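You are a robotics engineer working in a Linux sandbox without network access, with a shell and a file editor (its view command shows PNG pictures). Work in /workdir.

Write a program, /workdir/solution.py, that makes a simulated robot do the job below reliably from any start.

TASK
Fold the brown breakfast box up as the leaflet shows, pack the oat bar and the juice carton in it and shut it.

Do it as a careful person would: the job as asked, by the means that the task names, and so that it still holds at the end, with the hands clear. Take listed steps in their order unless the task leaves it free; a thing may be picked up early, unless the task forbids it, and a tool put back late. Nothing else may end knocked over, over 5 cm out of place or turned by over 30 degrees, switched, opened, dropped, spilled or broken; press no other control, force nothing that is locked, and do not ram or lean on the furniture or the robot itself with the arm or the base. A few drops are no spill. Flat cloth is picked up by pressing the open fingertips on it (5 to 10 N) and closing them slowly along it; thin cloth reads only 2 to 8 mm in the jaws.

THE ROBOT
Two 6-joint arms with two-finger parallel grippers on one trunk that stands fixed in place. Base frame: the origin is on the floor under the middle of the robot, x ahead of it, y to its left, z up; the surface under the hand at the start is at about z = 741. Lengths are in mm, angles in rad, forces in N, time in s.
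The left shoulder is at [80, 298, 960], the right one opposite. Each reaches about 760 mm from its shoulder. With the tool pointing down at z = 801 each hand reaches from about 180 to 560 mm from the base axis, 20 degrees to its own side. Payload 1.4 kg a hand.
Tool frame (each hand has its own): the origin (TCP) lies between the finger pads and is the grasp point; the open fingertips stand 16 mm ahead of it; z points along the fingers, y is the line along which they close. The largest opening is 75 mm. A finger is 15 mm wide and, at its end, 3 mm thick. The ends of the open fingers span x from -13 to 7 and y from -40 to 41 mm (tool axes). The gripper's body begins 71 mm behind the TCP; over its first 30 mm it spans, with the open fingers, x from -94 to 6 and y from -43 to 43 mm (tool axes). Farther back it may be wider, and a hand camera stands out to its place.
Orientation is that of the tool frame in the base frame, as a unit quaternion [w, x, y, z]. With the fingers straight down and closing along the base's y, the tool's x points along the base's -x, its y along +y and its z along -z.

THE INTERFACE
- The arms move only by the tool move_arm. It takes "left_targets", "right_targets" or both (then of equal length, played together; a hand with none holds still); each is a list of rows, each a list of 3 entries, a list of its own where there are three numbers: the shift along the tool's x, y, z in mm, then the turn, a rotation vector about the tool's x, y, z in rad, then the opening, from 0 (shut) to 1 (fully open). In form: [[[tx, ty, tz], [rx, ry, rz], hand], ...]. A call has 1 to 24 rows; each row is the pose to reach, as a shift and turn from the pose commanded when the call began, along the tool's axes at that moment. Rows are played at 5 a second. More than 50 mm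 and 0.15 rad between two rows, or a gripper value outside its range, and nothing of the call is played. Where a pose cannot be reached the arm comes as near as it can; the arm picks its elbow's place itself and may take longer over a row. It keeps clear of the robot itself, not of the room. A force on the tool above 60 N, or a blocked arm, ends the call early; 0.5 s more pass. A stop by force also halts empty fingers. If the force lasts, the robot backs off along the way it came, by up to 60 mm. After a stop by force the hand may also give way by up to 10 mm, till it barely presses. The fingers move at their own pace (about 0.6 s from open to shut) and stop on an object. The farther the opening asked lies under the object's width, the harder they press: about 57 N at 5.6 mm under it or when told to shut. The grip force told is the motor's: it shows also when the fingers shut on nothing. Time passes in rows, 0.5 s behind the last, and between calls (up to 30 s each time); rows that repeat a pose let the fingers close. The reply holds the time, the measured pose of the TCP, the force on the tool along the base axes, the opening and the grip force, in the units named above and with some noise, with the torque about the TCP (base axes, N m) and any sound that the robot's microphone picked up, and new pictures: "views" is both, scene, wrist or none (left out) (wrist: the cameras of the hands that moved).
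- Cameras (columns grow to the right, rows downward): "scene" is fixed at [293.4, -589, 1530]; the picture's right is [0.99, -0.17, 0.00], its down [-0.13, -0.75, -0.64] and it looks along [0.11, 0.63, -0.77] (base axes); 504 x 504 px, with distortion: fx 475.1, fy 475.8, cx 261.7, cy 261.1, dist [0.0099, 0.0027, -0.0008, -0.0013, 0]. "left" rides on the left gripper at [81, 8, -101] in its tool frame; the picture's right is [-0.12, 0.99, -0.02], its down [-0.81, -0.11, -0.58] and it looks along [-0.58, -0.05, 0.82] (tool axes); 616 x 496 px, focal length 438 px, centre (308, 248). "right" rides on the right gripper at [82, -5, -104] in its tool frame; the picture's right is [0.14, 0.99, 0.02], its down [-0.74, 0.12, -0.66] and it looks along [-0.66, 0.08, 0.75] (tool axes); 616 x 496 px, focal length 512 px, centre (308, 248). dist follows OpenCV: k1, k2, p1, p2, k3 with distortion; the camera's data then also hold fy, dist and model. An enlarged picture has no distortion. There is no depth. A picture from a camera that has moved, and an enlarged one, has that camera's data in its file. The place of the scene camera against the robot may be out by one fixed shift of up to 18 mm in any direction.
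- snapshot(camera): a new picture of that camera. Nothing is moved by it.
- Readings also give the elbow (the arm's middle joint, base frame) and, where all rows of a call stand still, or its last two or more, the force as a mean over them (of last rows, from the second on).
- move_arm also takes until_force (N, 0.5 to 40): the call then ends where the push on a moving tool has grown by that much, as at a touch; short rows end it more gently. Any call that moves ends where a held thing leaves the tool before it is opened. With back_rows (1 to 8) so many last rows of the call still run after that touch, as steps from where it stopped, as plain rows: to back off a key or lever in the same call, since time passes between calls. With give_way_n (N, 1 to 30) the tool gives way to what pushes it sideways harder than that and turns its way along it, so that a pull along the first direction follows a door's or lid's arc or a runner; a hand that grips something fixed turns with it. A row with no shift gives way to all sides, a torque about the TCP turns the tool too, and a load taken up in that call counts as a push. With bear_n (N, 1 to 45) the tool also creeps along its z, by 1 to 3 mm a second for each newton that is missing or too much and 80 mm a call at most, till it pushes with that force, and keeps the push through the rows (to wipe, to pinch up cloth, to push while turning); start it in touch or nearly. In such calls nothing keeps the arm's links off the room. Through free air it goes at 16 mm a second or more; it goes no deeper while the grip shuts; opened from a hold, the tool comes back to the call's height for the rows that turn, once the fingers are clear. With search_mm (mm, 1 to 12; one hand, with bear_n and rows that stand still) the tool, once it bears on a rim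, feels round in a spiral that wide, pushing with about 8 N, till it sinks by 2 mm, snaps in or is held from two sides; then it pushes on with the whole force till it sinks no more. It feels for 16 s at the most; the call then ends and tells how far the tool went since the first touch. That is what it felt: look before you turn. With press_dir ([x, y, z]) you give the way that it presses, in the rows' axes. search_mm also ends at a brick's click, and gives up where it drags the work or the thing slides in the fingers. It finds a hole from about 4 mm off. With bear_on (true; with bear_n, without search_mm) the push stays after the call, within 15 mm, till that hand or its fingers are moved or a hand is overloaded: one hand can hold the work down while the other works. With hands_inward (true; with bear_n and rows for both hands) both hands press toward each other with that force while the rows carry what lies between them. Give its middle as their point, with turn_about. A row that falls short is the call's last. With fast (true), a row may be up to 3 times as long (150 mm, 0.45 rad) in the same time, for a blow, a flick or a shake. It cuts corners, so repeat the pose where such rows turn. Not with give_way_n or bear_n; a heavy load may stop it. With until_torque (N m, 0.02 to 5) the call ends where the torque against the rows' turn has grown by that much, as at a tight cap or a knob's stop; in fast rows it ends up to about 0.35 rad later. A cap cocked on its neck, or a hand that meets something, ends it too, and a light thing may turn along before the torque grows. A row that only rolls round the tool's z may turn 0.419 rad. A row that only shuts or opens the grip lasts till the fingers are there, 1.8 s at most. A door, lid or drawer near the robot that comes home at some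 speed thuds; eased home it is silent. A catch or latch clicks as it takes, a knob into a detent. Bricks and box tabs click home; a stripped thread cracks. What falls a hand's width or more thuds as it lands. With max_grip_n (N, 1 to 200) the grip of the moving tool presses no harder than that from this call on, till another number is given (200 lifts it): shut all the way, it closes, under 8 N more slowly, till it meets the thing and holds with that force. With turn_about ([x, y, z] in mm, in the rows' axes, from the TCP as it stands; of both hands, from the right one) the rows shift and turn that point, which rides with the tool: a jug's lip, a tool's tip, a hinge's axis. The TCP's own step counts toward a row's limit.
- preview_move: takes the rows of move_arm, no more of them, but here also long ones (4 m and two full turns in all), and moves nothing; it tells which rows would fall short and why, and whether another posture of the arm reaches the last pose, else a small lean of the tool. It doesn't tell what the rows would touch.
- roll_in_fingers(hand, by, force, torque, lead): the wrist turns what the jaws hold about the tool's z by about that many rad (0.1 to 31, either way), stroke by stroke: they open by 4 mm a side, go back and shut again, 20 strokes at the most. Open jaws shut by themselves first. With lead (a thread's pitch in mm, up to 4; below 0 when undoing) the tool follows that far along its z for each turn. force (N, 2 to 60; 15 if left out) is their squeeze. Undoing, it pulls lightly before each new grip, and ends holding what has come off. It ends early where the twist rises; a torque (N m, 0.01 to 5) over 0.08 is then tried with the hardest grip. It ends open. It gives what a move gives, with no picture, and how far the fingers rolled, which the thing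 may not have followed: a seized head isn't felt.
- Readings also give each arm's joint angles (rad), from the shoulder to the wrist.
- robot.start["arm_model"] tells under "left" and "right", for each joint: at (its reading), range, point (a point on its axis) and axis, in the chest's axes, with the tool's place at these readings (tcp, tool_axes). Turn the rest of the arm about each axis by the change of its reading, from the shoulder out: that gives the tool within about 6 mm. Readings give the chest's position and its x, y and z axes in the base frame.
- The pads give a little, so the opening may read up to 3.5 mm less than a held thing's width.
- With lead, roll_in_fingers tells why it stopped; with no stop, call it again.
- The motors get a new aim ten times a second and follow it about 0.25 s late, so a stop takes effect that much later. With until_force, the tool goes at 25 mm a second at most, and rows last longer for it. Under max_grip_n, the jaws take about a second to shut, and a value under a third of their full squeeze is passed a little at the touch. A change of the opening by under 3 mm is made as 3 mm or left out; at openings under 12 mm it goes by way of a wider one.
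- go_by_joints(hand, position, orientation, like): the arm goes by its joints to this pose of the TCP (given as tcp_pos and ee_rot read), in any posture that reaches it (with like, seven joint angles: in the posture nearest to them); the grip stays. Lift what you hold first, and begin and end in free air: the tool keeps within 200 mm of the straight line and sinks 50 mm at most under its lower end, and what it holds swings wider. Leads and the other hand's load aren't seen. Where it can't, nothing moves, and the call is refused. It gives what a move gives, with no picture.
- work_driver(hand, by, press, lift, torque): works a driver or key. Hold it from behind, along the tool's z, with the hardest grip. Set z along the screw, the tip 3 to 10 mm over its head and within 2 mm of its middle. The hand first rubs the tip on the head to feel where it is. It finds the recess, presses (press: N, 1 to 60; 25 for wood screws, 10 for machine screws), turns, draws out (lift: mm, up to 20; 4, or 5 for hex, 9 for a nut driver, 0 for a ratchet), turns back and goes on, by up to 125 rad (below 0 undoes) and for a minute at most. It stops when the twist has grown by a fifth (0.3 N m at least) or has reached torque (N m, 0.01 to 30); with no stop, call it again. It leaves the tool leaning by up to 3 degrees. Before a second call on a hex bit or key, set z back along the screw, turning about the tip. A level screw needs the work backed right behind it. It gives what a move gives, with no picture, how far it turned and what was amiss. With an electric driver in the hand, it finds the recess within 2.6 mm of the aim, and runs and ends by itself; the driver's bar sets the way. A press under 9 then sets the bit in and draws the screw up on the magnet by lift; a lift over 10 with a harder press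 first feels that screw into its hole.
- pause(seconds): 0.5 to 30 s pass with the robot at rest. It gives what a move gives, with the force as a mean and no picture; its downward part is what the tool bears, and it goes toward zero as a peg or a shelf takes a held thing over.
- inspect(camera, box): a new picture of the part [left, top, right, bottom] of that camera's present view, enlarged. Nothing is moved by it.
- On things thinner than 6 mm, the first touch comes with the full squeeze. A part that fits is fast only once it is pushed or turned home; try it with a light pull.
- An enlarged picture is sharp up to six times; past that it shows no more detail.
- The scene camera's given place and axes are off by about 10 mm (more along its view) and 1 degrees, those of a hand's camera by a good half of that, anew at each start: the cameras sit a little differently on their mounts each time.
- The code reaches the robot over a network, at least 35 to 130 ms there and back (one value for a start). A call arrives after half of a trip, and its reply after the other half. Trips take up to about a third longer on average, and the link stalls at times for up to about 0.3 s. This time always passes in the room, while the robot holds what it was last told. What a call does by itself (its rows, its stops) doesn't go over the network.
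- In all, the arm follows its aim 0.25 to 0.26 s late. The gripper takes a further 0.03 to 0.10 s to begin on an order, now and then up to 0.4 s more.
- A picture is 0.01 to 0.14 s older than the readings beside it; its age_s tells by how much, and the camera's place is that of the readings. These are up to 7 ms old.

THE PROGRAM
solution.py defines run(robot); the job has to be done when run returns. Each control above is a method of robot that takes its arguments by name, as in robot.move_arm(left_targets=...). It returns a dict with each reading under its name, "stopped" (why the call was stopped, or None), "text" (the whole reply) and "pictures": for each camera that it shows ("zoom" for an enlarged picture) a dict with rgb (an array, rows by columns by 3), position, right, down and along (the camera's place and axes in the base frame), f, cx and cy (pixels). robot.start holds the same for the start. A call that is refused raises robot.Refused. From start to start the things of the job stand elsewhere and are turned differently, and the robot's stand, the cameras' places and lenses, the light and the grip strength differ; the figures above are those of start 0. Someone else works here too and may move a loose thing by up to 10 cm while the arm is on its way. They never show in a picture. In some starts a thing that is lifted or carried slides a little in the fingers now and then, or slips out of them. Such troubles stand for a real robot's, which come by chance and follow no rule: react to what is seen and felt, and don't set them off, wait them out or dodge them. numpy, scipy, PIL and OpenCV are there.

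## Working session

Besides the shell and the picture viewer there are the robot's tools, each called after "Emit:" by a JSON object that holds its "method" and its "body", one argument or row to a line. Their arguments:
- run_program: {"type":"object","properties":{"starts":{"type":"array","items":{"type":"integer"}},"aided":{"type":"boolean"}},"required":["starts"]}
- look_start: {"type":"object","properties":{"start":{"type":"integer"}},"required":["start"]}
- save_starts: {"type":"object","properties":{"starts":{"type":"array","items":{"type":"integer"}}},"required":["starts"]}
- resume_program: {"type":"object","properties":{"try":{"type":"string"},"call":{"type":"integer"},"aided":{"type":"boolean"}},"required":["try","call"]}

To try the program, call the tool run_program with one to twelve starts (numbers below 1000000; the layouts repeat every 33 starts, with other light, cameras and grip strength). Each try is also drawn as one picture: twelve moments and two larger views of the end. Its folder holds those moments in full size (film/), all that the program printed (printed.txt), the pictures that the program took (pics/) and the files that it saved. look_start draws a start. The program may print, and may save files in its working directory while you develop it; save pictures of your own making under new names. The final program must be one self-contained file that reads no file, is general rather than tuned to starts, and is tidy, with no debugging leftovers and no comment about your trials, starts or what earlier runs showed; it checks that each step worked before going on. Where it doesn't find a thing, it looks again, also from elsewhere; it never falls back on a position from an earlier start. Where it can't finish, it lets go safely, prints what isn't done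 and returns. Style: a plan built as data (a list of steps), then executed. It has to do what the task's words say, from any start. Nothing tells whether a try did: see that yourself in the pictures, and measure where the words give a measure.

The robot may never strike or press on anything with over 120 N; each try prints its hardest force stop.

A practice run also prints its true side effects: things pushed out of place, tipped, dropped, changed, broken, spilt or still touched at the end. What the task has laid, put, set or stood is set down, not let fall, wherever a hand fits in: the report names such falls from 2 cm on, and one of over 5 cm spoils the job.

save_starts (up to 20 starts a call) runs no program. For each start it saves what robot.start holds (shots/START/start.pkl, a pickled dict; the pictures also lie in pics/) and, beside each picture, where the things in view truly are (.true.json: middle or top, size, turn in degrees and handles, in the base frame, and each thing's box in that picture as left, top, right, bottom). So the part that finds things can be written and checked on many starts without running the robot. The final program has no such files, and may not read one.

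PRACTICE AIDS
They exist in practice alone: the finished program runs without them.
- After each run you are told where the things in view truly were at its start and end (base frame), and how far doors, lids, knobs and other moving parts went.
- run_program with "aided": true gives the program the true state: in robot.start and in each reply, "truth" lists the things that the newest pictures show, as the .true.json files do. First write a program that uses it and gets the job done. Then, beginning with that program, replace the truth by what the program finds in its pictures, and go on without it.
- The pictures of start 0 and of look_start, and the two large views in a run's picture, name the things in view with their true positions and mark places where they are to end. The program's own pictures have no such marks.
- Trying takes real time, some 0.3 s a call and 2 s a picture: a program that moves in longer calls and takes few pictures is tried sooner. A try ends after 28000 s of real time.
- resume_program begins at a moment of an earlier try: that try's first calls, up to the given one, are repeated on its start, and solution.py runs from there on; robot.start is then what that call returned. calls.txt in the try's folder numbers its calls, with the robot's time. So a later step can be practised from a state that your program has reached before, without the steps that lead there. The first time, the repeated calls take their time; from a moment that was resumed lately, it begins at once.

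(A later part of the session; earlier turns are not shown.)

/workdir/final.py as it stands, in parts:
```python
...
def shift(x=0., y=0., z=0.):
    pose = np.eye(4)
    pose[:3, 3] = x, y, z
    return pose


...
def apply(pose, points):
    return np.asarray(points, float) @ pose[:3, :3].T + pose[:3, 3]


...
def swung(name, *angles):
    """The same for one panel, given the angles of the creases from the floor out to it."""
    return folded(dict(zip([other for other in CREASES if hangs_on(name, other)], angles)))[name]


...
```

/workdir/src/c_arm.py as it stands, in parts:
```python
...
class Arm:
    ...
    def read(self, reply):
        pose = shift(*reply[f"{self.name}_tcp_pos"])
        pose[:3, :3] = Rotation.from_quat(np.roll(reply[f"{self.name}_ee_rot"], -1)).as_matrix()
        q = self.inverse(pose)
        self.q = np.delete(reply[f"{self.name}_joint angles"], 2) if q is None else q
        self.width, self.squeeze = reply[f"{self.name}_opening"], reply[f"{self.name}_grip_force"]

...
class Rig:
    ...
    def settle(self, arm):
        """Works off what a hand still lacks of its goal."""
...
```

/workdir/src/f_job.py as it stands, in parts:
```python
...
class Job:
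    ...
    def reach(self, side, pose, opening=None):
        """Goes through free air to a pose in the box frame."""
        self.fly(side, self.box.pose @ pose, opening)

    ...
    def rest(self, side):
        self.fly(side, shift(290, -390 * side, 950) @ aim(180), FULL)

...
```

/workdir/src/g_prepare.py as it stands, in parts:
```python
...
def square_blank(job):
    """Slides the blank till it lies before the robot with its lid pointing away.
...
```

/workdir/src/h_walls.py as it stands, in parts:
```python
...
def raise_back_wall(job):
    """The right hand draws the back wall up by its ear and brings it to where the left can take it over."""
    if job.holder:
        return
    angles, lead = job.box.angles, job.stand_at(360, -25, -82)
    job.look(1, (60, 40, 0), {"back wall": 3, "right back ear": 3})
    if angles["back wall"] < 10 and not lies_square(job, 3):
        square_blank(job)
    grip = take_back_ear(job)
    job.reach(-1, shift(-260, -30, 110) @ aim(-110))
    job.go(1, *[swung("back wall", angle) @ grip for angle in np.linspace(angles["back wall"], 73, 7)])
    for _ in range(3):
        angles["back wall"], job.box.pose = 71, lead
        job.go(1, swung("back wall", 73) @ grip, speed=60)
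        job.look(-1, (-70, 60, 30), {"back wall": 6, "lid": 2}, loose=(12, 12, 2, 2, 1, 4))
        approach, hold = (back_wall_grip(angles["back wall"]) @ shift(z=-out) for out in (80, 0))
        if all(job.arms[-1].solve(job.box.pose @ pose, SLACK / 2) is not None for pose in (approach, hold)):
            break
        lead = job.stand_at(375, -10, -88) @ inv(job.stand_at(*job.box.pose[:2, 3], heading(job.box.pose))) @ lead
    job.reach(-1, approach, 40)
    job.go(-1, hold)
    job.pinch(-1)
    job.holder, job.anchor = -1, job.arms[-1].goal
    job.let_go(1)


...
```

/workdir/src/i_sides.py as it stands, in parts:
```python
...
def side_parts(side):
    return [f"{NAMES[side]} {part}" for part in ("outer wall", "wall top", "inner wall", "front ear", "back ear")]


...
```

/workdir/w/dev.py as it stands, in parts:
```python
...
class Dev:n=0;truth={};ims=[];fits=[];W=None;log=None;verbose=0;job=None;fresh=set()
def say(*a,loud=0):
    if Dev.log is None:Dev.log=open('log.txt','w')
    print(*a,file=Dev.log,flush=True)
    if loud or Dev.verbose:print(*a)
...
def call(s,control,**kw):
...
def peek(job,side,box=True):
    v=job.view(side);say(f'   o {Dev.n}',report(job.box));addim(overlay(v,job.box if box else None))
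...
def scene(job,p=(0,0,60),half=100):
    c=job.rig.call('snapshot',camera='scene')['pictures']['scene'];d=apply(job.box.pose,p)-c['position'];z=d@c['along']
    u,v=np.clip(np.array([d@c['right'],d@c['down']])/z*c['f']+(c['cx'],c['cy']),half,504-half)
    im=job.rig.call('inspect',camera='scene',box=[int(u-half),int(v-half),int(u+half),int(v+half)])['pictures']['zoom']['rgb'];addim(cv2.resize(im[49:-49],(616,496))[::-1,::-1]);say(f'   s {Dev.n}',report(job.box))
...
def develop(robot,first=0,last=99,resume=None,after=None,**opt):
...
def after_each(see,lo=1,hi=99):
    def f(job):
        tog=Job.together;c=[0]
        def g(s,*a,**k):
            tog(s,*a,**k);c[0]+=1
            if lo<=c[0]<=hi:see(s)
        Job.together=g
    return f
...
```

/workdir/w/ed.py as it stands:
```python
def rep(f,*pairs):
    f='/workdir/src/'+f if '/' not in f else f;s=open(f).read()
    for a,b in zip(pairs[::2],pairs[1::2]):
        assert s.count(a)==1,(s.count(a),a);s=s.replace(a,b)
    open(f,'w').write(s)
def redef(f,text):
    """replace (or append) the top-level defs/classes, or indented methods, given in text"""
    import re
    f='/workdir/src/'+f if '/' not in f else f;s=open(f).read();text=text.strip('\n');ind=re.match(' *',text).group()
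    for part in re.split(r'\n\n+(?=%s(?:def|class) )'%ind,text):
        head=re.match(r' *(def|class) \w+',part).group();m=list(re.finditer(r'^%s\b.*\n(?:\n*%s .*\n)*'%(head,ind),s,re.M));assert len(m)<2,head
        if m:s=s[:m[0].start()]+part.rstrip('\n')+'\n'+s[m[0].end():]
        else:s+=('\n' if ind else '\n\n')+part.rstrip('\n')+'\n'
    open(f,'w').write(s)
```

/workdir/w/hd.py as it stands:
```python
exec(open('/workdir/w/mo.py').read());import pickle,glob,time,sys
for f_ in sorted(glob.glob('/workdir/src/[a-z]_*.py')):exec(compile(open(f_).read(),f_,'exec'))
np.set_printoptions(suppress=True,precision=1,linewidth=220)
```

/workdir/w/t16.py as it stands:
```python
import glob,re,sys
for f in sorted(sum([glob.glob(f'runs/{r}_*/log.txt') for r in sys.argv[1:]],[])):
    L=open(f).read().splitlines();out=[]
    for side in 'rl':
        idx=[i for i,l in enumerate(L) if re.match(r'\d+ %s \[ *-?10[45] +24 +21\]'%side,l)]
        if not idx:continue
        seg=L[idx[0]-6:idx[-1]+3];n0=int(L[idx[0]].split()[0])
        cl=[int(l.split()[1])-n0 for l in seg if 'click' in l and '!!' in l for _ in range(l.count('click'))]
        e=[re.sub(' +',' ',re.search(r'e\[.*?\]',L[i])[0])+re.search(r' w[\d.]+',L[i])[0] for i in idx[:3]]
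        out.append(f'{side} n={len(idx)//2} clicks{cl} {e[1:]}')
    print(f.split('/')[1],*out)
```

```bash
cd /workdir && python - <<'E'
exec(open('w/ed.py').read())
rep('src/h_walls.py','''        square_blank(job)
    grip = take_back_ear''','''        square_blank(job)
        job.rest(1)
    grip = take_back_ear''')
E
python w/t16.py 163 | cut -c1-250; RUN=163_start102 w/lg '== .*: 12 ' '== .*: 13 ' | cut -c1-150
```

```text
163_start100 r n=2 clicks[2, 2] ['e[-3.7 0.4 0.9] w9.2', 'e[-4.8 0.6 0.1] w14.0'] l n=17 clicks[52, 52] ['e[ 5.3 -1.4 1.8] w10.3', 'e[ 4.8 -0.9 2.2] w14.3']
163_start101 r n=6 clicks[10, 10] ['e[0.1 0.6 1.3] w9.0', 'e[-0.9 0.6 1.4] w14.0'] l n=2 clicks[2, 2] ['e[4.8 0.8 3.1] w8.6', 'e[5.3 0.5 2.2] w13.6']
163_start102 r n=12 clicks[43, 43] ['e[-1. 1.1 3.2] w9.7', 'e[-2.2 1.7 3. ] w13.7'] l n=3 clicks[4, 4] ['e[ 4.1 -1.6 0.2] w8.6', 'e[ 5.1 -1.2 0.2] w13.7']
163_start103 r n=2 clicks[2, 2] ['e[-1. -1.6 0.6] w8.7', 'e[-2.4 -1.6 -1.2] w13.7'] l n=2 clicks[2, 2] ['e[2. 0.3 3.4] w8.7', 'e[2.2 0.9 1.9] w13.7']
163_start75 r n=3 clicks[4, 4] ['e[-0. -0.3 4.2] w8.9', 'e[-0.7 0.2 4.4] w14.1'] l n=2 clicks[2, 2] ['e[ 0.2 -2.9 -0.6] w9.1', 'e[-0.3 -2.5 -1.9] w14.1']
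163_start76 r n=8 clicks[14, 14] ['e[-1.2 1.7 2.8] w8.8', 'e[-2.8 1.8 3.1] w13.7'] l n=9 clicks[16, 16] ['e[-0.4 0. 2.6] w8.6', 'e[0.8 0.6 2.6] w13.7']
163_start78 r n=9 clicks[16, 16] ['e[-0.8 0.3 1.9] w8.6', 'e[-1.9 0.3 2. ] w13.6'] l n=2 clicks[2, 2] ['e[ 3.8 -0.2 1.3] w9.0', 'e[ 4.9 -0.9 -0.5] w14.0']
163_start79 r n=9 clicks[16, 16] ['e[ 1.8 -0.3 0.8] w8.8', 'e[ 0.5 -0.2 1. ] w14.0'] l n=9 clicks[16, 16] ['e[ 4.3 -2.3 0.2] w12.2', 'e[ 4.2 -2.3 0.2] w12.2']
163_start80 r n=3 clicks[4, 4] ['e[-2.5 -2.3 -1. ] w8.8', 'e[-3.2 -2.2 -1. ] w13.6'] l n=2 clicks[2, 2] ['e[ 5.2 0. -0.4] w9.0', 'e[ 5.5 -0.4 -0.9] w14.1']
163_start81 r n=2 clicks[2, 2] ['e[-2.4 -0.1 0.3] w9.2', 'e[-2.7 -0.3 -0.1] w14.0'] l n=2 clicks[2, 2] ['e[ 1.7 -0.1 2. ] w9.1', 'e[ 3.1 -0.5 0.7] w14.0']
163_start83 r n=6 clicks[10, 10] ['e[-0.3 -0.1 1. ] w8.8', 'e[-1.5 0.3 1.1] w13.6'] l n=3 clicks[4, 4] ['e[ 2.5 -3.4 0.7] w8.8', 'e[ 3.5 -3.1 1.1] w13.6']
163_start99 r n=9 clicks[16, 16] ['e[-0.3 0.1 2.6] w8.8', 'e[-2.1 0.3 2.7] w13.9'] l n=2 clicks[2, 2] ['e[ 4.9 -1. 0.6] w9.0', 'e[ 5.3 -0.9 -0.9] w13.7']
163_start102
== 288: 12 roll the right side wall over its ears
290 l [-93 70 59] e[-2.2 2.6 2.8] f[1.7 0.9 0. ] w2.3 | r [268 0 10] e[1. -7.4 -2.7] f[-0.9 2.1 0.1] w0.0
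291 r [232 0 10] e[0.7 -4. 0. ] f[-0.9 1.7 -0.3] w0.0
292 l [-85 70 56] e[-2.8 4.3 -0.5] f[1.7 0.3 -6.8] w2.3 | r [225 0 30] e[4.1 -0.3 -2.3] f[-1.1 0.5 0.5] w0.0
293 r [100 15 117] e[-0.8 -0.7 1.6] f[-1.4 -0.1 -0.6] w0.0
294 r [105 15 83] e[-5.9 2.7 16. ] f[-1.2 1. -3.6] w67.9 g1.7
295 r [85 15 52] e[-2.6 1.7 2.5] f[-0.3 -1.2 -1.9] w61.0
296 r [92 15 32] e[0.1 1.5 8.1] f[-2.1 3.2 -7.7] w34.4 g3.0
297 r [104 15 17] e[-2.4 4.1 10.1] f[0.3 -0.6 -1.2] w16.6
298 r [105 15 17] e[-1.2 1.6 5.4] f[0.2 -0.4 -1. ] w12.2
299 l [-86 67 57] e[-1.6 2.3 -1.1] f[0.5 -0. -3.8] w2.3
300 r [105 24 21] e[0.1 0.5 2.4] f[-0. 0.8 -6.2] w19.8
301 r [105 24 21] e[-1. 1.1 3.2] f[0.2 1. -10.3] w9.7
302 r [105 24 21] e[-2.2 1.7 3. ] f[0.3 1.1 -10.6] w13.7
303 r [105 24 21] e[-1. 1.8 3.7] f[0.2 1.2 -12. ] w9.4
304 r [105 24 21] e[-2.1 2.4 3.8] f[0.3 1. -11.7] w14.4
305 r [105 24 21] e[-1.3 2.9 4.6] f[0.1 1.8 -14.2] w10.1
306 r [105 24 21] e[-2.8 3.1 4.6] f[0.2 2.3 -14.9] w14.2
307 r [105 24 21] e[-0.2 3.6 5. ] f[0. 1.7 -15.5] w8.6
308 r [105 24 21] e[-1.6 3.8 5.1] f[0.2 1.8 -15.6] w13.9
309 r [105 24 21] e[-0.5 1.6 2.5] f[0.2 2.4 -19. ] w8.8
310 r [105 24 21] e[-1.7 2.2 3.1] f[0.3 2.5 -19.1] w13.9
311 r [105 24 21] e[-0.3 2.9 4.5] f[0.2 2.2 -18.8] w9.9
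312 r [105 24 21] e[-0.7 2.8 3.6] f[0.3 1.5 -17.9] w13.9
313 r [105 24 21] e[0. 2.5 3.1] f[0.3 2.3 -21.6] w8.6
314 r [105 24 21] e[-1.2 2.9 3.6] f[0.4 2. -21.4] w13.9
315 r [105 24 21] e[-0.4 2.8 3.7] f[0.4 2.9 -25.2] w9.5
316 r [105 24 21] e[-2.2 2.8 3.9] f[0.5 3.4 -25.8] w14.6
317 r [105 24 110] e[-2.5 0. 2.9] f[0.1 1.9 -3. ] w23.6
 # 321 0.93/525 moved [-0.1 0.6 -0.1] 0.7 ERR [-0.6 -0.2 1.2] -0.0 row=90(90) rwt=90(69) riw=90(109)
RETRY 321 the tabs did not click ['close_side_wall:155', 'seat_tabs:141']
322 r [132 -15 179] e[-0.1 -0.4 -0.2] f[0. -0.1 0.2] w74.7
323 r [464 -152 981] e[0.3 0.4 1.4] f[-0.5 -0.1 0.6] w74.7
324 l [-87 70 56] e[-1.7 -1.3 -0.3] f[0.5 0. -1.1] w2.3
326 l [-85 67 57] e[-0.9 0.1 1. ] f[0.5 0.2 -0.2] w15.3
329 l [-85 67 57] e[-0. -2.5 -3.1] f[-0.4 -0.3 0.2] w2.2
330 l [-85 67 57] e[0.2 -2.6 -2.5] f[-0.4 -0.3 -1.7] w2.2
 # 334 0.95/588 moved [0.7 -7.6 -0.2] -0.8 ERR [-0.2 -0.6 1. ] 0.2 rwt=105(69) riw=81 lfe=-20(-43)
336 r [105 24 32] e[0.8 -2.6 -1. ] f[-0.1 0.8 -0.7] w49.7
337 r [104 24 21] e[-0.4 0.2 2.1] f[0.1 0.7 -6.1] w20.0
338 r [104 24 21] e[-0.3 0.8 2.9] f[0.1 1.3 -10.7] w8.6
339 r [104 24 21] e[-1.3 0.9 3.1] f[0.2 1.3 -10.8] w13.9
340 r [104 24 21] e[-1.1 1.2 3.3] f[0.2 1.1 -11.7] w9.5
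341 r [104 24 21] e[-2. 1. 3.3] f[0.4 1.3 -12.1] w13.5
342 r [104 24 21] e[-1.6 2.2 4.4] f[0.2 1.6 -13.7] w9.7
 !! 343 ['heard: click, click']
343 r [104 24 21] e[-2.4 2.1 2.7] f[0.4 1.8 -14.3] w13.7
344 r [104 24 21] e[-2.8 2.8 3.6] f[0.4 1.9 -15.1] w13.7
345 r [104 24 110] e[-0.1 0.7 2.8] f[0. 0.1 -0.8] w23.8
 # 349 0.94/581 moved [0.2 0.5 0.1] -0.2 ERR [-0.1 -0.1 1.1] -0.0 rwt=105(85) riw=81(95)
== 349: 13 take the box by its right wall
```

```bash
cd /workdir && cat >> w/dev.py <<'E'
def tab(job,side):
    n=NAMES[side];job.rig.call('snapshot',camera=n);T=Dev.truth
    if not all(k in T for k in side_parts(side)[:3]):job.rig.call('snapshot',camera='scene');job.rig.call('snapshot',camera=NAMES[-side])
    A=[T.get(k,{}).get('now') for k in side_parts(side)[:3]]
    say('      tab',A,'' if None in A else apply(swung('right inner wall',*A),(253.3,35,1.5))[::2].round(1),'ears',[T.get(k,{}).get('now') for k in side_parts(side)[3:]],'fw/bw',[T.get(k,{}).get('now') for k in('front wall','back wall')],'g',job.arms[side].squeeze)
E
cat > solution.py <<'E'
exec(open('/workdir/w/dev.py').read())
TRIES=1
def run(robot):develop(robot,first=12,last=13,resume=('163_start102',288),before=after_each(lambda j:tab(j,1),9,26))
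E
```

```text
(no output)
```

Emit:
{"method": "resume_program", "body": {
  "try": "163_start102",
  "call": 288,
  "aided": true
}}

```text
start 102: the program ran to its end; ended at 741 s after 53 calls; force stops 0; side effects: togo back is still touched; togo left back ear is still touched; picture: runs/170_start102/film.png
truly, at the start (base frame, mm): brown breakfast box middle [419.0, 154.0, 743.0], turned -139.0 degrees; oat bar middle [500.0, 467.0, 750.0], turned 9.0 degrees; brown breakfast box inside top [421.0, 151.0, 744.0], turned -139.0 degrees; juice carton middle [577.0, -194.0, 758.0], turned -145.0 degrees; brown breakfast box left front ear middle [455.0, 318.0, 743.0], turned to -0.0 degrees (shut 90.0, open 0.0); brown breakfast box front wall middle [353.0, 230.0, 743.0], turned to 0.0 degrees (shut 90.0, open 0.0); brown breakfast box right lid wing middle [458.0, -79.0, 743.0], turned to 0.0 degrees (shut 90.0, open 0.0); brown breakfast box right back ear middle [382.0, -10.0, 743.0], turned to 0.0 degrees (shut 90.0, open 0.0); brown breakfast box right front ear middle [251.0, 140.0, 743.0], turned to -0.0 degrees (shut 90.0, open 0.0)
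truly, at the end (base frame, mm): brown breakfast box middle [478.0, -9.0, 743.0], turned -86.0 degrees; oat bar middle [589.0, 335.0, 750.0], turned 4.0 degrees; brown breakfast box inside top [482.0, -9.0, 744.0], turned -86.0 degrees; juice carton middle [579.0, -338.0, 758.0], turned -94.0 degrees; brown breakfast box left back ear middle [535.0, 131.0, 776.0], turned to -0.0 degrees (shut 90.0, open 0.0); brown breakfast box left lid wing middle [541.0, 119.0, 878.0], turned to 0.0 degrees (shut 90.0, open 0.0); brown breakfast box left outer wall middle [467.0, 133.0, 743.0], turned to 0.5 degrees (shut 90.0, open 0.0); brown breakfast box back wall middle [546.0, -4.0, 778.0], turned to 87.3 degrees (shut 90.0, open 0.0); brown breakfast box right lid wing middle [561.0, -126.0, 878.0], turned to 0.0 degrees (shut 90.0, open 0.0); brown breakfast box left wall top middle [464.0, 171.0, 744.0], turned to 1.2 degrees (shut 90.0, open 0.0); brown breakfast box lid middle [551.0, -3.0, 877.0], turned to -0.1 degrees (shut 90.0, open 0.0); brown breakfast box right wall top middle [486.0, -114.0, 813.0], turned to 69.3 degrees (shut 90.0, open 0.0); brown breakfast box left inner wall middle [461.0, 208.0, 746.0], turned to 1.2 degrees (shut 90.0, open 0.0); brown breakfast box right inner wall middle [486.0, -110.0, 780.0], turned to 109.3 degrees (shut 90.0, open 0.0); brown breakfast box right outer wall middle [487.0, -117.0, 778.0], turned to 89.9 degrees (shut 90.0, open 0.0); brown breakfast box right front ear middle [448.0, -117.0, 778.0], turned to 89.6 degrees (shut 90.0, open 0.0)
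truly, parts that move: brown breakfast box left front ear turns from 90 (shut) to 0 (open) degrees: -0 at the start, -76.6 to 1.3 on the way, -43.5 at the end; brown breakfast box front wall turns from 90 (shut) to 0 (open) degrees: 0 at the start, -1.3 to 162 on the way, 87.3 at the end; brown breakfast box right lid wing turns from 90 (shut) to 0 (open) degrees: 0 at the start, 0 to 0 on the way, 0 at the end; brown breakfast box right back ear turns from 90 (shut) to 0 (open) degrees: 0 at the start, 0 to 141.5 on the way, 89.6 at the end; brown breakfast box right front ear turns from 90 (shut) to 0 (open) degrees: -0 at the start, -76.6 to 143.7 on the way, 89.6 at the end; brown breakfast box left outer wall turns from 90 (shut) to 0 (open) degrees: 0 at the start, -1 to 2.1 on the way, 0.5 at the end; brown breakfast box left wall top turns from 90 (shut) to 0 (open) degrees: 0 at the start, 0 to 4.8 on the way, 1.2 at the end; brown breakfast box left inner wall turns from 90 (shut) to 0 (open) degrees: 0 at the start, 0 to 1.8 on the way, 1.2 at the end
Could not roll the right side wall over its ears (attempt 1): the tabs did not click.
TROUBLE 341 could not roll the right side wall over its ears ['carry_out:47']
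```

```bash
cd /workdir; cat $(ls -d runs/* | tail -1)/log.txt | cut -c1-200 | tail -n +10
```

```text
298 r [105  15  17] e[-1.6  0.8  3.5] f[ 0.4 -0.9 -0.1] w13.1
      tab [89.9, 70.1, 105.1] [96.2  3.9] ears [89.6, 89.6] fw/bw [87.3, 84.6] g 20.0
   !! 300 ['stopped in row 3 (right hand): the held thing left the tool']
301 l [-86  67  57] e[-1.7  1.9 -0.9] f[ 0.7  0.3 -3.8] w2.3
      tab [90.0, 69.6, 110.5] [102.1   3.7] ears [89.6, 89.6] fw/bw [None, 87.0] g 59.4
303 r [105  24  21] e[-3.7 -4.6  0.5] f[ 0.4  3.1 -8.5] w20.0
      tab [89.2, 78.6, 91.1] [89.4  4.1] ears [89.5, 89.5] fw/bw [None, 87.1] g 0.7
305 r [105  24  21] e[-3.3 -4.1  1.3] f[  0.4   2.9 -12. ] w16.0
      tab [90.3, 73.1, 98.7] [92.  4.] ears [90.0, 90.0] fw/bw [None, 87.0] g 48.8
307 r [105  24  21] e[-3.  -4.   1.5] f[  0.4   2.8 -11.8] w16.0
      tab [90.2, 73.1, 98.9] [92.2  4. ] ears [89.8, 89.8] fw/bw [None, 87.0] g 18.1
309 r [105  24  21] e[-0.6 -3.9  2. ] f[  0.2   1.7 -11.3] w9.5
      tab [90.4, 68.8, 110.1] [100.7   3.8] ears [90.6, 90.5] fw/bw [None, 87.0] g 25.4
311 r [105  24  21] e[-0.9 -3.1  2.4] f[  0.1   3.6 -14.3] w13.7
      tab [89.9, 69.6, 109.3] [100.7   3.8] ears [89.6, 89.6] fw/bw [None, 87.1] g 0.0
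313 r [105  24  21] e[ 0.1 -1.7  3.5] f[ -0.    2.7 -14.6] w9.7
      tab [90.4, 68.7, 110.3] [100.8   3.8] ears [90.4, 90.4] fw/bw [None, 87.2] g 14.1
315 r [105  24  21] e[-0.8 -1.4  3.2] f[  0.1   2.8 -14.7] w13.7
      tab [89.9, 69.7, 109.3] [100.8   3.7] ears [89.6, 89.6] fw/bw [None, 87.2] g 0.0
317 r [105  24  21] e[-1.4 -0.8  4.4] f[  0.1   3.8 -17.6] w8.6
      tab [90.3, 69.6, 110.4] [102.    3.7] ears [90.0, 90.0] fw/bw [None, 87.3] g 31.4
319 r [105  24  21] e[-2.9  0.   5. ] f[  0.2   3.9 -17.9] w13.9
      tab [89.9, 69.8, 108.8] [100.3   3.7] ears [89.6, 89.6] fw/bw [None, 87.3] g 0.8
321 r [105  24  21] e[ 1.  -3.4 -0.7] f[  0.2   2.9 -19. ] w8.8
      tab [90.3, 70.1, 110.0] [102.1   3.6] ears [90.0, 90.0] fw/bw [None, 87.3] g 26.8
323 r [105  24  21] e[ 0.  -3.  -0.3] f[  0.3   3.2 -19.5] w13.9
      tab [89.9, 69.9, 108.8] [100.4   3.7] ears [89.6, 89.6] fw/bw [None, 87.3] g 0.2
325 r [105  24  21] e[ 1.8 -2.2 -0.1] f[  0.1   2.3 -18.4] w10.1
      tab [90.4, 68.8, 109.9] [100.5   3.8] ears [90.5, 90.3] fw/bw [None, 87.3] g 14.3
327 r [105  24  21] e[ 0.3 -2.4 -0.6] f[  0.3   2.4 -18.5] w14.0
      tab [89.9, 69.8, 108.9] [100.4   3.7] ears [89.6, 89.6] fw/bw [None, 87.3] g 0.7
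329 r [105  24  21] e[ 0.4 -2.   2.2] f[  0.3   3.7 -23. ] w9.5
      tab [90.4, 68.7, 110.3] [100.8   3.8] ears [90.5, 90.6] fw/bw [None, 87.4] g 32.9
331 r [105  24  21] e[-0.3 -1.5  2.4] f[  0.4   3.7 -23.1] w14.0
      tab [89.9, 69.9, 108.7] [100.3   3.7] ears [89.6, 89.6] fw/bw [None, 87.4] g 0.6
333 r [105  24  21] e[ 1.2 -1.2  2.7] f[  0.3   3.8 -25.8] w9.5
      tab [90.4, 68.7, 110.2] [100.7   3.8] ears [90.6, 90.6] fw/bw [None, 87.4] g 30.0
335 r [105  24  21] e[ 0.  -1.   2.5] f[  0.4   4.  -26.2] w13.5
336 r [105  24 110] e[-3.3  1.6  3. ] f[ 0.1  1.8 -2.9] w23.6
   # 341 0.93/526 moved [ 0.2  0.5 -0. ] 0.5 ERR [-0.3 -0.5  1.3] 0.2 row=90(90) rwt=90(69) riw=90(109)
RETRY 341 the tabs did not click ['close_side_wall:155', 'seat_tabs:141']
TROUBLE 341 could not roll the right side wall over its ears ['carry_out:47']
```

```bash
cd /workdir && cat > solution.py <<'E'
exec(open('/workdir/w/dev.py').read())
TRIES=1
def seat_tabs(job,side):
    at = partial(astride, side)
    def t(tag):say(tag);tab(job,side)
    job.go(side, At(opening=20), at(32, 20), at(21, 20), at(21, 20, 3), speed=25);t('start')
    job.go(side, at(21, 0, 3),dwell=4);t('squeezed')
    job.go(side, at(21, 14, 3),dwell=4);t('open')
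    peek(job,side,False)
    for push in (10,20,30,40):
        job.go(side, at(21, None, push),dwell=6);t(f'push {push}')
        if job.rig.clicks:break
    peek(job,side,False);peek(job,-side,False);scene(job,(100,0,50),40)
    job.go(side, at(21, None), at(21, 24), At(), at(110, 24), speed=80);t('off')
    if job.rig.clicks:return
    P=lambda z:shift(103.5,0,z)@aim(0,0,5)
    job.reach(side,P(100),0);job.go(side,P(76),speed=30);job.rig.settle(job.arms[side])
    for push in (5,10,15,20,28):
        job.go(side,At(P(74),force=-push*Z),dwell=5);t(f'tip {push}')
        if job.rig.clicks:break
    peek(job,side,False)
def run(robot):develop(robot,first=12,last=13,resume=('163_start102',288))
E
```

```text
(no output)
```

Emit:
{"method": "resume_program", "body": {
  "try": "163_start102",
  "call": 288,
  "aided": true
}}

```text
start 102: the program ran to its end; ended at 698 s after 25 calls; force stops 0; side effects: togo back is still touched; togo left back ear is still touched; togo right side is still touched; togo right inner is still touched; togo right roll is still touched; picture: runs/171_start102/film.png
truly, at the start (base frame, mm): brown breakfast box middle [419.0, 154.0, 743.0], turned -139.0 degrees; oat bar middle [500.0, 467.0, 750.0], turned 9.0 degrees; brown breakfast box inside top [421.0, 151.0, 744.0], turned -139.0 degrees; juice carton middle [577.0, -194.0, 758.0], turned -145.0 degrees; brown breakfast box left front ear middle [455.0, 318.0, 743.0], turned to -0.0 degrees (shut 90.0, open 0.0); brown breakfast box front wall middle [353.0, 230.0, 743.0], turned to 0.0 degrees (shut 90.0, open 0.0); brown breakfast box right lid wing middle [458.0, -79.0, 743.0], turned to 0.0 degrees (shut 90.0, open 0.0); brown breakfast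 box right back ear middle [382.0, -10.0, 743.0], turned to 0.0 degrees (shut 90.0, open 0.0); brown breakfast box right front ear middle [251.0, 140.0, 743.0], turned to -0.0 degrees (shut 90.0, open 0.0)
truly, at the end (base frame, mm): brown breakfast box middle [478.0, -10.0, 743.0], turned -85.0 degrees; oat bar middle [589.0, 335.0, 750.0], turned 4.0 degrees; brown breakfast box inside top [482.0, -9.0, 745.0], turned -85.0 degrees; juice carton middle [579.0, -338.0, 758.0], turned -94.0 degrees; brown breakfast box right outer wall middle [487.0, -118.0, 778.0], turned to 89.9 degrees (shut 90.0, open 0.0); brown breakfast box right wall top middle [486.0, -114.0, 813.0], turned to 72.2 degrees (shut 90.0, open 0.0); brown breakfast box left back ear middle [535.0, 130.0, 777.0], turned to -0.2 degrees (shut 90.0, open 0.0); brown breakfast box right front ear middle [448.0, -117.0, 778.0], turned to 89.6 degrees (shut 90.0, open 0.0); brown breakfast box left lid wing middle [541.0, 119.0, 878.0], turned to 0.0 degrees (shut 90.0, open 0.0); brown breakfast box left outer wall middle [466.0, 133.0, 744.0], turned to 0.6 degrees (shut 90.0, open 0.0); brown breakfast box back wall middle [546.0, -4.0, 778.0], turned to 86.9 degrees (shut 90.0, open 0.0); brown breakfast box left wall top middle [463.0, 171.0, 744.0], turned to 1.2 degrees (shut 90.0, open 0.0); brown breakfast box right lid wing middle [561.0, -126.0, 878.0], turned to 0.0 degrees (shut 90.0, open 0.0); brown breakfast box lid middle [551.0, -4.0, 877.0], turned to -0.1 degrees (shut 90.0, open 0.0); brown breakfast box front wall middle [410.0, -15.0, 777.0], turned to 87.3 degrees (shut 90.0, open 0.0); brown breakfast box left inner wall middle [460.0, 208.0, 746.0], turned to 1.3 degrees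 (shut 90.0, open 0.0)
truly, parts that move: brown breakfast box left front ear turns from 90 (shut) to 0 (open) degrees: -0 at the start, -43.6 to -0 on the way, -43.6 at the end; brown breakfast box front wall turns from 90 (shut) to 0 (open) degrees: 0 at the start, 0 to 87.5 on the way, 87.3 at the end; brown breakfast box right lid wing turns from 90 (shut) to 0 (open) degrees: 0 at the start, 0 to 0 on the way, 0 at the end; brown breakfast box right back ear turns from 90 (shut) to 0 (open) degrees: 0 at the start, 0 to 90.1 on the way, 89.6 at the end; brown breakfast box right front ear turns from 90 (shut) to 0 (open) degrees: -0 at the start, -0 to 90 on the way, 89.6 at the end; brown breakfast box left back ear turns from 90 (shut) to 0 (open) degrees: 0.1 at the start, -0.4 to 0.8 on the way, -0.2 at the end; brown breakfast box left lid wing turns from 90 (shut) to 0 (open) degrees: 0 at the start, 0 to 0 on the way, 0 at the end; brown breakfast box left outer wall turns from 90 (shut) to 0 (open) degrees: 0.1 at the start, 0.1 to 2 on the way, 0.6 at the end
Could not roll the right side wall over its ears (attempt 1): stopped in row 9 (right hand): the arm was blocked.
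TROUBLE 313 could not roll the right side wall over its ears ['carry_out:47']
```

```bash
cd /workdir; cat $(ls -d runs/* | tail -1)/log.txt | cut -c1-200 | tail -n +10
```

```text
298 r [105  15  17] e[-1.8  2.5  7. ] f[ 0.3 -0.3 -1.3] w13.9
299 l [-86  67  57] e[-1.4  2.3 -1.2] f[ 0.7  0.4 -3.7] w2.3
300 r [105  24  21] e[-4. -3.  0.] f[ 0.5  1.3 -2.7] w20.2
start
      tab [89.1, 77.6, 91.5] [88.7  4.4] ears [89.5, 89.5] fw/bw [None, 87.1] g 0.0
302 r [105  24  21] e[-3.1 -2.8  0.5] f[ 0.4  1.2 -2.7] w15.8
squeezed
      tab [90.4, 72.8, 99.2] [92.3  3.9] ears [90.0, 90.0] fw/bw [None, 87.1] g 50.1
304 r [105  24  21] e[-2.9 -2.7  0.6] f[ 0.3  1.5 -3. ] w15.8
open
      tab [90.3, 72.5, 99.7] [92.5  4. ] ears [89.9, 89.9] fw/bw [None, 87.0] g 17.9
   o 306 ERR [-1.3 -1.   1.3] -0.8 rwt=90(72) riw=90(100)
307 r [105  24  21] e[-3.  -2.2  1.2] f[ 0.5  1.2 -7.1] w15.7
push 10
      tab [90.3, 72.3, 100.1] [92.8  4. ] ears [89.9, 89.9] fw/bw [None, 87.0] g 16.9
309 r [105  24  21] e[-4.2  0.   4. ] f[  0.5   2.3 -15.1] w15.5
push 20
      tab [90.3, 72.1, 100.5] [93.  4.] ears [89.9, 89.9] fw/bw [None, 87.1] g 15.8
311 r [105  24  21] e[-3.4 -2.5  1.4] f[  0.7   3.6 -23.6] w15.3
push 30
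      tab [90.2, 72.1, 100.7] [93.2  4. ] ears [89.8, 89.8] fw/bw [None, 87.1] g 15.4
   !! 313 ['stops so far: 1', 'stopped in row 9 (right hand): the arm was blocked']
RETRY 313 stopped in row 9 (right hand): the arm was blocked ['close_side_wall:155', 'go:55', 'together:59']
TROUBLE 313 could not roll the right side wall over its ears ['carry_out:47']
```

```bash
cd /workdir && cat > solution.py <<'E'
exec(open('/workdir/w/dev.py').read())
TRIES=1
def seat_tabs(job,side):
    at = partial(astride, side)
    def t(tag):say(tag);tab(job,side)
    job.go(side, At(opening=0),dwell=4);t('squeezed')
    job.go(side, At(opening=15), at(32, 15), at(21, 15), at(21, 15, 3), speed=25);t('start')
    job.go(side, at(21, 0, 3),dwell=4);t('squeezed')
    job.go(side, at(21, 14, 3),dwell=4);t('open')
    peek(job,side,False)
    for push in (10,20,28):
        job.go(side, at(21, None, push),dwell=6);t(f'push {push}')
        if job.rig.clicks:break
    peek(job,side,False);peek(job,-side,False);scene(job,(100,0,50),40)
    job.go(side, at(21, None), at(21, 24), At(), at(110, 24), speed=80);t('off')
    if job.rig.clicks:return
    P=lambda z:shift(103.5,0,z)@aim(-90,0,5)
    job.reach(side,P(100),0);job.go(side,P(76),speed=30);job.rig.settle(job.arms[side])
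    for push in (5,10,15,20,28):
        job.go(side,At(P(74),force=-push*Z),dwell=5);t(f'tip {push}')
        if job.rig.clicks:break
    peek(job,side,False)
def run(robot):develop(robot,first=12,last=13,resume=('163_start102',288))
E
```

```text
(no output)
```

Emit:
{"method": "resume_program", "body": {
  "try": "163_start102",
  "call": 288,
  "aided": true
}}

```text
start 102: the program ran to its end; ended at 726 s after 48 calls; force stops 0; side effects: togo back is still touched; togo left dust is still touched; togo left back ear is still touched; togo right inner is still touched; togo right dust is still touched; picture: runs/172_start102/film.png
truly, at the start (base frame, mm): brown breakfast box middle [419.0, 154.0, 743.0], turned -139.0 degrees; oat bar middle [500.0, 467.0, 750.0], turned 9.0 degrees; brown breakfast box inside top [421.0, 151.0, 744.0], turned -139.0 degrees; juice carton middle [577.0, -194.0, 758.0], turned -145.0 degrees; brown breakfast box left front ear middle [455.0, 318.0, 743.0], turned to -0.0 degrees (shut 90.0, open 0.0); brown breakfast box front wall middle [353.0, 230.0, 743.0], turned to 0.0 degrees (shut 90.0, open 0.0); brown breakfast box right lid wing middle [458.0, -79.0, 743.0], turned to 0.0 degrees (shut 90.0, open 0.0); brown breakfast box right back ear middle [382.0, -10.0, 743.0], turned to 0.0 degrees (shut 90.0, open 0.0); brown breakfast box right front ear middle [251.0, 140.0, 743.0], turned to -0.0 degrees (shut 90.0, open 0.0)
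truly, at the end (base frame, mm): brown breakfast box middle [476.0, -10.0, 743.0], turned -84.0 degrees; oat bar middle [589.0, 335.0, 750.0], turned 4.0 degrees; brown breakfast box inside top [480.0, -9.0, 744.0], turned -84.0 degrees; juice carton middle [579.0, -338.0, 758.0], turned -94.0 degrees; brown breakfast box right inner wall middle [488.0, -125.0, 810.0], turned to 65.0 degrees (shut 90.0, open 0.0); brown breakfast box left back ear middle [532.0, 132.0, 776.0], turned to -1.0 degrees (shut 90.0, open 0.0); brown breakfast box right wall top middle [491.0, -159.0, 800.0], turned to 52.9 degrees (shut 90.0, open 0.0); brown breakfast box right outer wall middle [489.0, -139.0, 770.0], turned to 51.3 degrees (shut 90.0, open 0.0); brown breakfast box left lid wing middle [565.0, 122.0, 871.0], turned to 12.2 degrees (shut 90.0, open 0.0); brown breakfast box right lid wing middle [598.0, -121.0, 865.0], turned to -12.3 degrees (shut 90.0, open 0.0); brown breakfast box right front ear middle [449.0, -120.0, 778.0], turned to 85.5 degrees (shut 90.0, open 0.0); brown breakfast box left outer wall middle [462.0, 133.0, 743.0], turned to 0.4 degrees (shut 90.0, open 0.0); brown breakfast box back wall middle [545.0, -3.0, 778.0], turned to 85.8 degrees (shut 90.0, open 0.0); brown breakfast box left wall top middle [459.0, 170.0, 744.0], turned to 1.1 degrees (shut 90.0, open 0.0); brown breakfast box lid middle [581.0, 1.0, 867.0], turned to -27.0 degrees (shut 90.0, open 0.0); brown breakfast box left inner wall middle [455.0, 208.0, 745.0], turned to 1.2 degrees (shut 90.0, open 0.0)
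truly, parts that move: brown breakfast box left front ear turns from 90 (shut) to 0 (open) degrees: -0 at the start, -43.7 to -0 on the way, -43.7 at the end; brown breakfast box front wall turns from 90 (shut) to 0 (open) degrees: 0 at the start, 0 to 87.5 on the way, 87 at the end; brown breakfast box right lid wing turns from 90 (shut) to 0 (open) degrees: 0 at the start, -15.5 to 0 on the way, -12.3 at the end; brown breakfast box right back ear turns from 90 (shut) to 0 (open) degrees: 0 at the start, 0 to 90 on the way, 89.9 at the end; brown breakfast box right front ear turns from 90 (shut) to 0 (open) degrees: -0 at the start, -0 to 90 on the way, 85.5 at the end; brown breakfast box left back ear turns from 90 (shut) to 0 (open) degrees: 0.1 at the start, -1 to 0.6 on the way, -1 at the end; brown breakfast box left lid wing turns from 90 (shut) to 0 (open) degrees: 0 at the start, 0 to 12.2 on the way, 12.2 at the end; brown breakfast box left outer wall turns from 90 (shut) to 0 (open) degrees: 0.1 at the start, 0.1 to 2 on the way, 0.4 at the end
done 156s
```

```bash
cd /workdir; cat $(ls -d runs/* | tail -1)/log.txt | cut -c1-200 | tail -n +10
```

```text
298 r [105  15  17] e[-0.8  1.9  4.6] f[ 0.3 -1.3  0.3] w12.1
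299 l [-86  67  57] e[-1.6  2.3 -1. ] f[ 0.2 -0.3 -3.6] w2.3
300 r [105  15  17] e[0.6 1.8 4.4] f[ 0.  -1.1  1.9] w8.5
squeezed
      tab [90.0, 69.3, 110.8] [102.2   3.8] ears [89.6, 89.6] fw/bw [None, 87.0] g 58.8
302 r [105  24  21] e[-0.3  0.2  1.7] f[-0.1  1.1 -3.3] w15.7
start
      tab [89.5, 71.4, 103.0] [95.2  4. ] ears [89.6, 89.6] fw/bw [None, 87.0] g 0.0
304 r [105  24  21] e[0.3 0.2 1.7] f[-0.1  0.6 -2.7] w8.5
squeezed
      tab [90.0, 68.5, 111.6] [102.2   3.9] ears [89.6, 89.6] fw/bw [None, 86.9] g 58.7
306 r [105  24  21] e[-1.8  0.3  1.7] f[ 0.2  0.7 -2.8] w14.8
open
      tab [90.2, 70.1, 104.3] [95.2  4. ] ears [89.8, 89.8] fw/bw [None, 86.9] g 3.2
   o 308 ERR [-0.5 -0.8  1.3] -0.7 rwt=90(70) riw=90(104)
309 r [105  24  21] e[-2.2  0.9  2.5] f[ 0.3  0.8 -7.6] w14.8
push 10
      tab [90.2, 70.1, 104.3] [95.2  4. ] ears [89.8, 89.8] fw/bw [None, 87.0] g 2.7
311 r [105  24  21] e[-3.1  2.1  4.1] f[  0.4   1.6 -15. ] w14.8
push 20
      tab [90.3, 70.2, 104.2] [95.2  3.9] ears [89.9, 89.9] fw/bw [None, 87.1] g 2.3
313 r [105  24  21] e[-3.2  0.6  2.8] f[  0.6   2.5 -21.4] w14.8
push 28
      tab [90.3, 70.3, 104.1] [95.2  3.9] ears [89.9, 89.9] fw/bw [None, 87.1] g 2.5
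   o 315 ERR [-0.5 -0.8  1.3] -0.7 rwt=90(70) riw=90(104)
   o 316 ERR [-0.5 -0.8  1.3] -0.7 rwt=90(70) riw=90(104)
   s 318 ERR [-0.4 -0.7  1.3] -0.6 riw=90(104)
319 r [105  24 110] e[-4.4  2.4  4.4] f[ 0.4  0.8 -1.5] w23.8
off
      tab [51.6, 49.9, 64.5] [82.7 79. ] ears [85.6, None] fw/bw [None, 86.8] g 0.1
323 r [104   0  76] e[14.6 25.6 42.6] f[ -3.7  -2.  -15.3] w0.0
326 r [104   0  74] e[11.7 47.1 36.4] f[ -2.9  -3.8 -13.2] w0.0
tip 5
      tab [51.3, 49.9, 64.4] [83.2 79.2] ears [85.5, None] fw/bw [None, 86.3] g 45.5
328 r [104   0  74] e[ 8.5 40.4 -1.2] f[-1.3 -4.2 -6.9] w0.0
tip 10
      tab [51.6, 52.3, 65.0] [81.7 75.5] ears [85.5, None] fw/bw [None, 85.4] g 45.7
330 r [104   0  74] e[ 8.2 40.9 -0.6] f[ -1.4  -3.5 -10.7] w0.0
tip 15
      tab [51.6, 52.3, 65.0] [81.7 75.5] ears [85.5, None] fw/bw [None, 85.4] g 45.5
332 r [104   0  74] e[ 7.9 42.  -0. ] f[ -1.5  -2.8 -15.4] w0.0
tip 20
      tab [51.5, 52.5, 65.0] [81.8 75.3] ears [85.5, None] fw/bw [None, 85.5] g 45.3
334 r [104   0  74] e[ 7.8 43.6  3.5] f[ -1.6  -1.8 -22.3] w0.0
tip 28
      tab [51.3, 52.9, 65.0] [81.9 74.9] ears [85.5, None] fw/bw [None, 85.8] g 45.1
   o 336 ERR [-0.9  1.   1.3] -1.6 lid=-0(-27) rfe=90(86) row=90(51) rwt=90(53) riw=90(65) rw=0(-12) lw=0(12)
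== 336: end
done 156s
```

View /workdir/w/m.png

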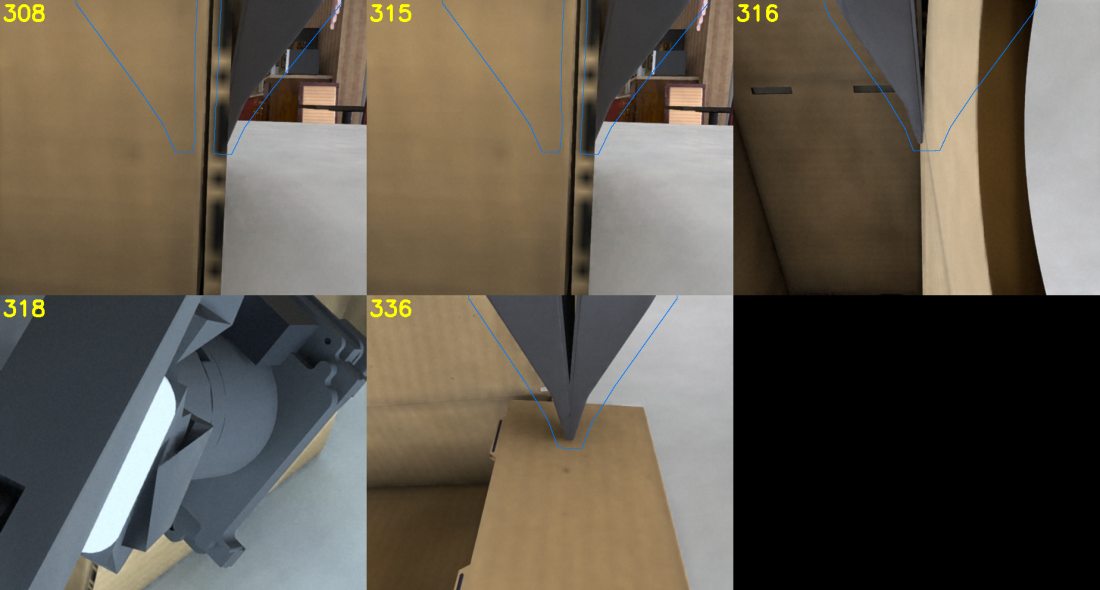

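```bash
cd /workdir && cat > solution.py <<'E'
exec(open('/workdir/w/dev.py').read())
TRIES=1
def seat_tabs(job,side):
    at = partial(astride, side)
    def t(tag):say(tag);tab(job,side)
    job.go(side, At(opening=0),dwell=4);t('squeezed')
    job.go(side, At(opening=15), at(32, 15), at(21, 15), at(21, 15, 3), speed=25);t('start')
    job.go(side, at(21, 0, 3),dwell=4);t('squeezed')
    job.go(side, at(21, 0, 3),dwell=4,max_grip_n=14);t('eased')
    job.go(side, at(21, 0, 18),dwell=4);t('pushed')
    for g in (10,8,6,4,3,2):
        job.go(side, at(21, 0, 18),dwell=4,max_grip_n=g);t(f'grip {g}')
        if job.rig.clicks:break
    job.go(side, at(21, 14, 18),dwell=4,max_grip_n=200);t('open')
    job.go(side, at(21, None), at(21, 24), At(), at(110, 24), speed=80);t('off')
def run(robot):develop(robot,first=12,last=13,resume=('163_start102',288))
E
```

```text
(no output)
```

Emit:
{"method": "resume_program", "body": {
  "try": "163_start102",
  "call": 288,
  "aided": true
}}

```text
start 102: the program ran to its end; ended at 711 s after 38 calls; force stops 0; side effects: togo back is still touched; togo left back ear is still touched; picture: runs/173_start102/film.png
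truly, at the start (base frame, mm): brown breakfast box middle [419.0, 154.0, 743.0], turned -139.0 degrees; oat bar middle [500.0, 467.0, 750.0], turned 9.0 degrees; brown breakfast box inside top [421.0, 151.0, 744.0], turned -139.0 degrees; juice carton middle [577.0, -194.0, 758.0], turned -145.0 degrees; brown breakfast box left front ear middle [455.0, 318.0, 743.0], turned to -0.0 degrees (shut 90.0, open 0.0); brown breakfast box front wall middle [353.0, 230.0, 743.0], turned to 0.0 degrees (shut 90.0, open 0.0); brown breakfast box right lid wing middle [458.0, -79.0, 743.0], turned to 0.0 degrees (shut 90.0, open 0.0); brown breakfast box right back ear middle [382.0, -10.0, 743.0], turned to 0.0 degrees (shut 90.0, open 0.0); brown breakfast box right front ear middle [251.0, 140.0, 743.0], turned to -0.0 degrees (shut 90.0, open 0.0)
truly, at the end (base frame, mm): brown breakfast box middle [478.0, -11.0, 743.0], turned -86.0 degrees; oat bar middle [589.0, 335.0, 750.0], turned 4.0 degrees; brown breakfast box inside top [482.0, -10.0, 745.0], turned -86.0 degrees; juice carton middle [579.0, -338.0, 758.0], turned -94.0 degrees; brown breakfast box left back ear middle [535.0, 129.0, 776.0], turned to 0.0 degrees (shut 90.0, open 0.0); brown breakfast box right wall top middle [486.0, -115.0, 812.0], turned to 84.5 degrees (shut 90.0, open 0.0); brown breakfast box right lid wing middle [562.0, -127.0, 878.0], turned to 0.0 degrees (shut 90.0, open 0.0); brown breakfast box left lid wing middle [543.0, 118.0, 878.0], turned to 0.0 degrees (shut 90.0, open 0.0); brown breakfast box right inner wall middle [486.0, -112.0, 779.0], turned to 94.8 degrees (shut 90.0, open 0.0); brown breakfast box right outer wall middle [486.0, -119.0, 778.0], turned to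 89.6 degrees (shut 90.0, open 0.0); brown breakfast box right front ear middle [448.0, -118.0, 778.0], turned to 89.6 degrees (shut 90.0, open 0.0); brown breakfast box left outer wall middle [467.0, 132.0, 743.0], turned to 0.5 degrees (shut 90.0, open 0.0); brown breakfast box back wall middle [546.0, -5.0, 778.0], turned to 86.5 degrees (shut 90.0, open 0.0); brown breakfast box lid middle [552.0, -5.0, 877.0], turned to -0.1 degrees (shut 90.0, open 0.0); brown breakfast box left wall top middle [464.0, 170.0, 744.0], turned to 1.2 degrees (shut 90.0, open 0.0); brown breakfast box left inner wall middle [461.0, 207.0, 746.0], turned to 1.3 degrees (shut 90.0, open 0.0)
truly, parts that move: brown breakfast box left front ear turns from 90 (shut) to 0 (open) degrees: -0 at the start, -43.6 to -0 on the way, -43.6 at the end; brown breakfast box front wall turns from 90 (shut) to 0 (open) degrees: 0 at the start, 0 to 87.5 on the way, 87.3 at the end; brown breakfast box right lid wing turns from 90 (shut) to 0 (open) degrees: 0 at the start, 0 to 0 on the way, 0 at the end; brown breakfast box right back ear turns from 90 (shut) to 0 (open) degrees: 0 at the start, 0 to 90.1 on the way, 89.6 at the end; brown breakfast box right front ear turns from 90 (shut) to 0 (open) degrees: -0 at the start, -0 to 90 on the way, 89.6 at the end; brown breakfast box left back ear turns from 90 (shut) to 0 (open) degrees: 0.1 at the start, 0 to 0.9 on the way, 0 at the end; brown breakfast box left lid wing turns from 90 (shut) to 0 (open) degrees: 0 at the start, 0 to 0 on the way, 0 at the end; brown breakfast box left outer wall turns from 90 (shut) to 0 (open) degrees: 0.1 at the start, 0.1 to 2 on the way, 0.5 at the end
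done 140s
```

```bash
cd /workdir; cat $(ls -d runs/* | tail -1)/log.txt | cut -c1-200 | tail -n +10
```

```text
298 r [104  15  17] e[-3.2  5.1 12.8] f[ 0.2  0.2 -2.9] w17.1
299 r [105  15  17] e[-0.3  1.4  4.3] f[-0.   0.2 -2.5] w11.9
300 l [-86  67  57] e[ 0.4  2.4 -1.3] f[ 0.4  1.2 -3.4] w2.3
301 r [105  15  17] e[0.8 1.3 4.1] f[-0.3  0.4 -0.6] w8.5
squeezed
      tab [90.0, 68.9, 111.2] [102.2   3.8] ears [89.6, 89.6] fw/bw [None, 86.2] g 54.5
303 r [105  24  21] e[-0.4 -5.5 -0.2] f[-0.3  4.  -6. ] w14.9
start
      tab [89.7, 70.9, 103.7] [95.5  4. ] ears [89.6, 89.6] fw/bw [None, 86.3] g 2.2
305 r [105  24  21] e[ 1.2 -5.3  0.2] f[-0.4  3.5 -5.2] w8.5
squeezed
      tab [90.3, 67.9, 112.1] [102.1   3.9] ears [90.0, 90.0] fw/bw [None, 86.3] g 55.3
307 r [105  24  21] e[ 1.5 -5.4  0.2] f[-0.5  3.7 -5.6] w9.0
eased
      tab [90.1, 68.6, 111.4] [102.1   3.8] ears [89.7, 89.7] fw/bw [None, 86.3] g 15.0
309 r [105  24  21] e[ 2.  -5.3  0.9] f[ -0.2   3.8 -15.5] w9.0
pushed
      tab [90.0, 70.2, 109.8] [102.    3.7] ears [89.6, 89.6] fw/bw [None, 86.3] g 14.7
311 r [105  24  21] e[ 1.2 -4.1  1.8] f[ -0.1   3.8 -15.6] w9.0
grip 10
      tab [89.9, 71.0, 109.1] [102.1   3.6] ears [89.6, 89.6] fw/bw [None, 86.3] g 11.9
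313 r [105  24  21] e[ 1.1 -4.   1.9] f[ -0.2   3.8 -15.7] w9.0
grip 8
      tab [89.9, 71.5, 108.6] [102.1   3.5] ears [89.6, 89.6] fw/bw [None, 86.3] g 12.7
315 r [105  24  21] e[ 1.2 -3.2  2.2] f[ -0.2   3.8 -16. ] w9.4
grip 6
      tab [89.8, 76.6, 103.7] [102.1   3. ] ears [89.6, 89.6] fw/bw [None, 86.4] g 7.2
317 r [105  24  21] e[ 1.2 -3.1  2.1] f[ -0.1   3.8 -16. ] w9.4
grip 4
      tab [89.8, 77.9, 102.4] [102.1   2.8] ears [89.6, 89.6] fw/bw [None, 86.4] g 7.8
319 r [105  24  21] e[ 1.2 -3.   2. ] f[ -0.1   3.7 -15.9] w9.4
grip 3
      tab [89.7, 78.9, 101.3] [102.    2.7] ears [89.6, 89.6] fw/bw [None, 86.4] g 7.1
321 r [105  24  21] e[ 1.4 -3.   1.9] f[ -0.2   3.5 -15.7] w9.4
grip 2
      tab [89.7, 80.1, 100.2] [102.1   2.6] ears [89.6, 89.6] fw/bw [None, 86.4] g 6.1
   !! 323 ['heard: click, click']
323 r [105  24  21] e[ 0.3 -2.   2. ] f[  0.    3.2 -15.5] w14.2
open
      tab [89.6, 84.3, 95.1] [100.9   2.1] ears [89.6, 89.6] fw/bw [None, 86.5] g 0.0
325 r [105  24 110] e[-2.4  0.   2.7] f[-0.   2.3 -3.3] w24.5
off
      tab [89.6, 84.5, 94.8] [100.8   2.1] ears [89.6, 89.6] fw/bw [None, 86.5] g 0.1
== 326: end
done 140s
```

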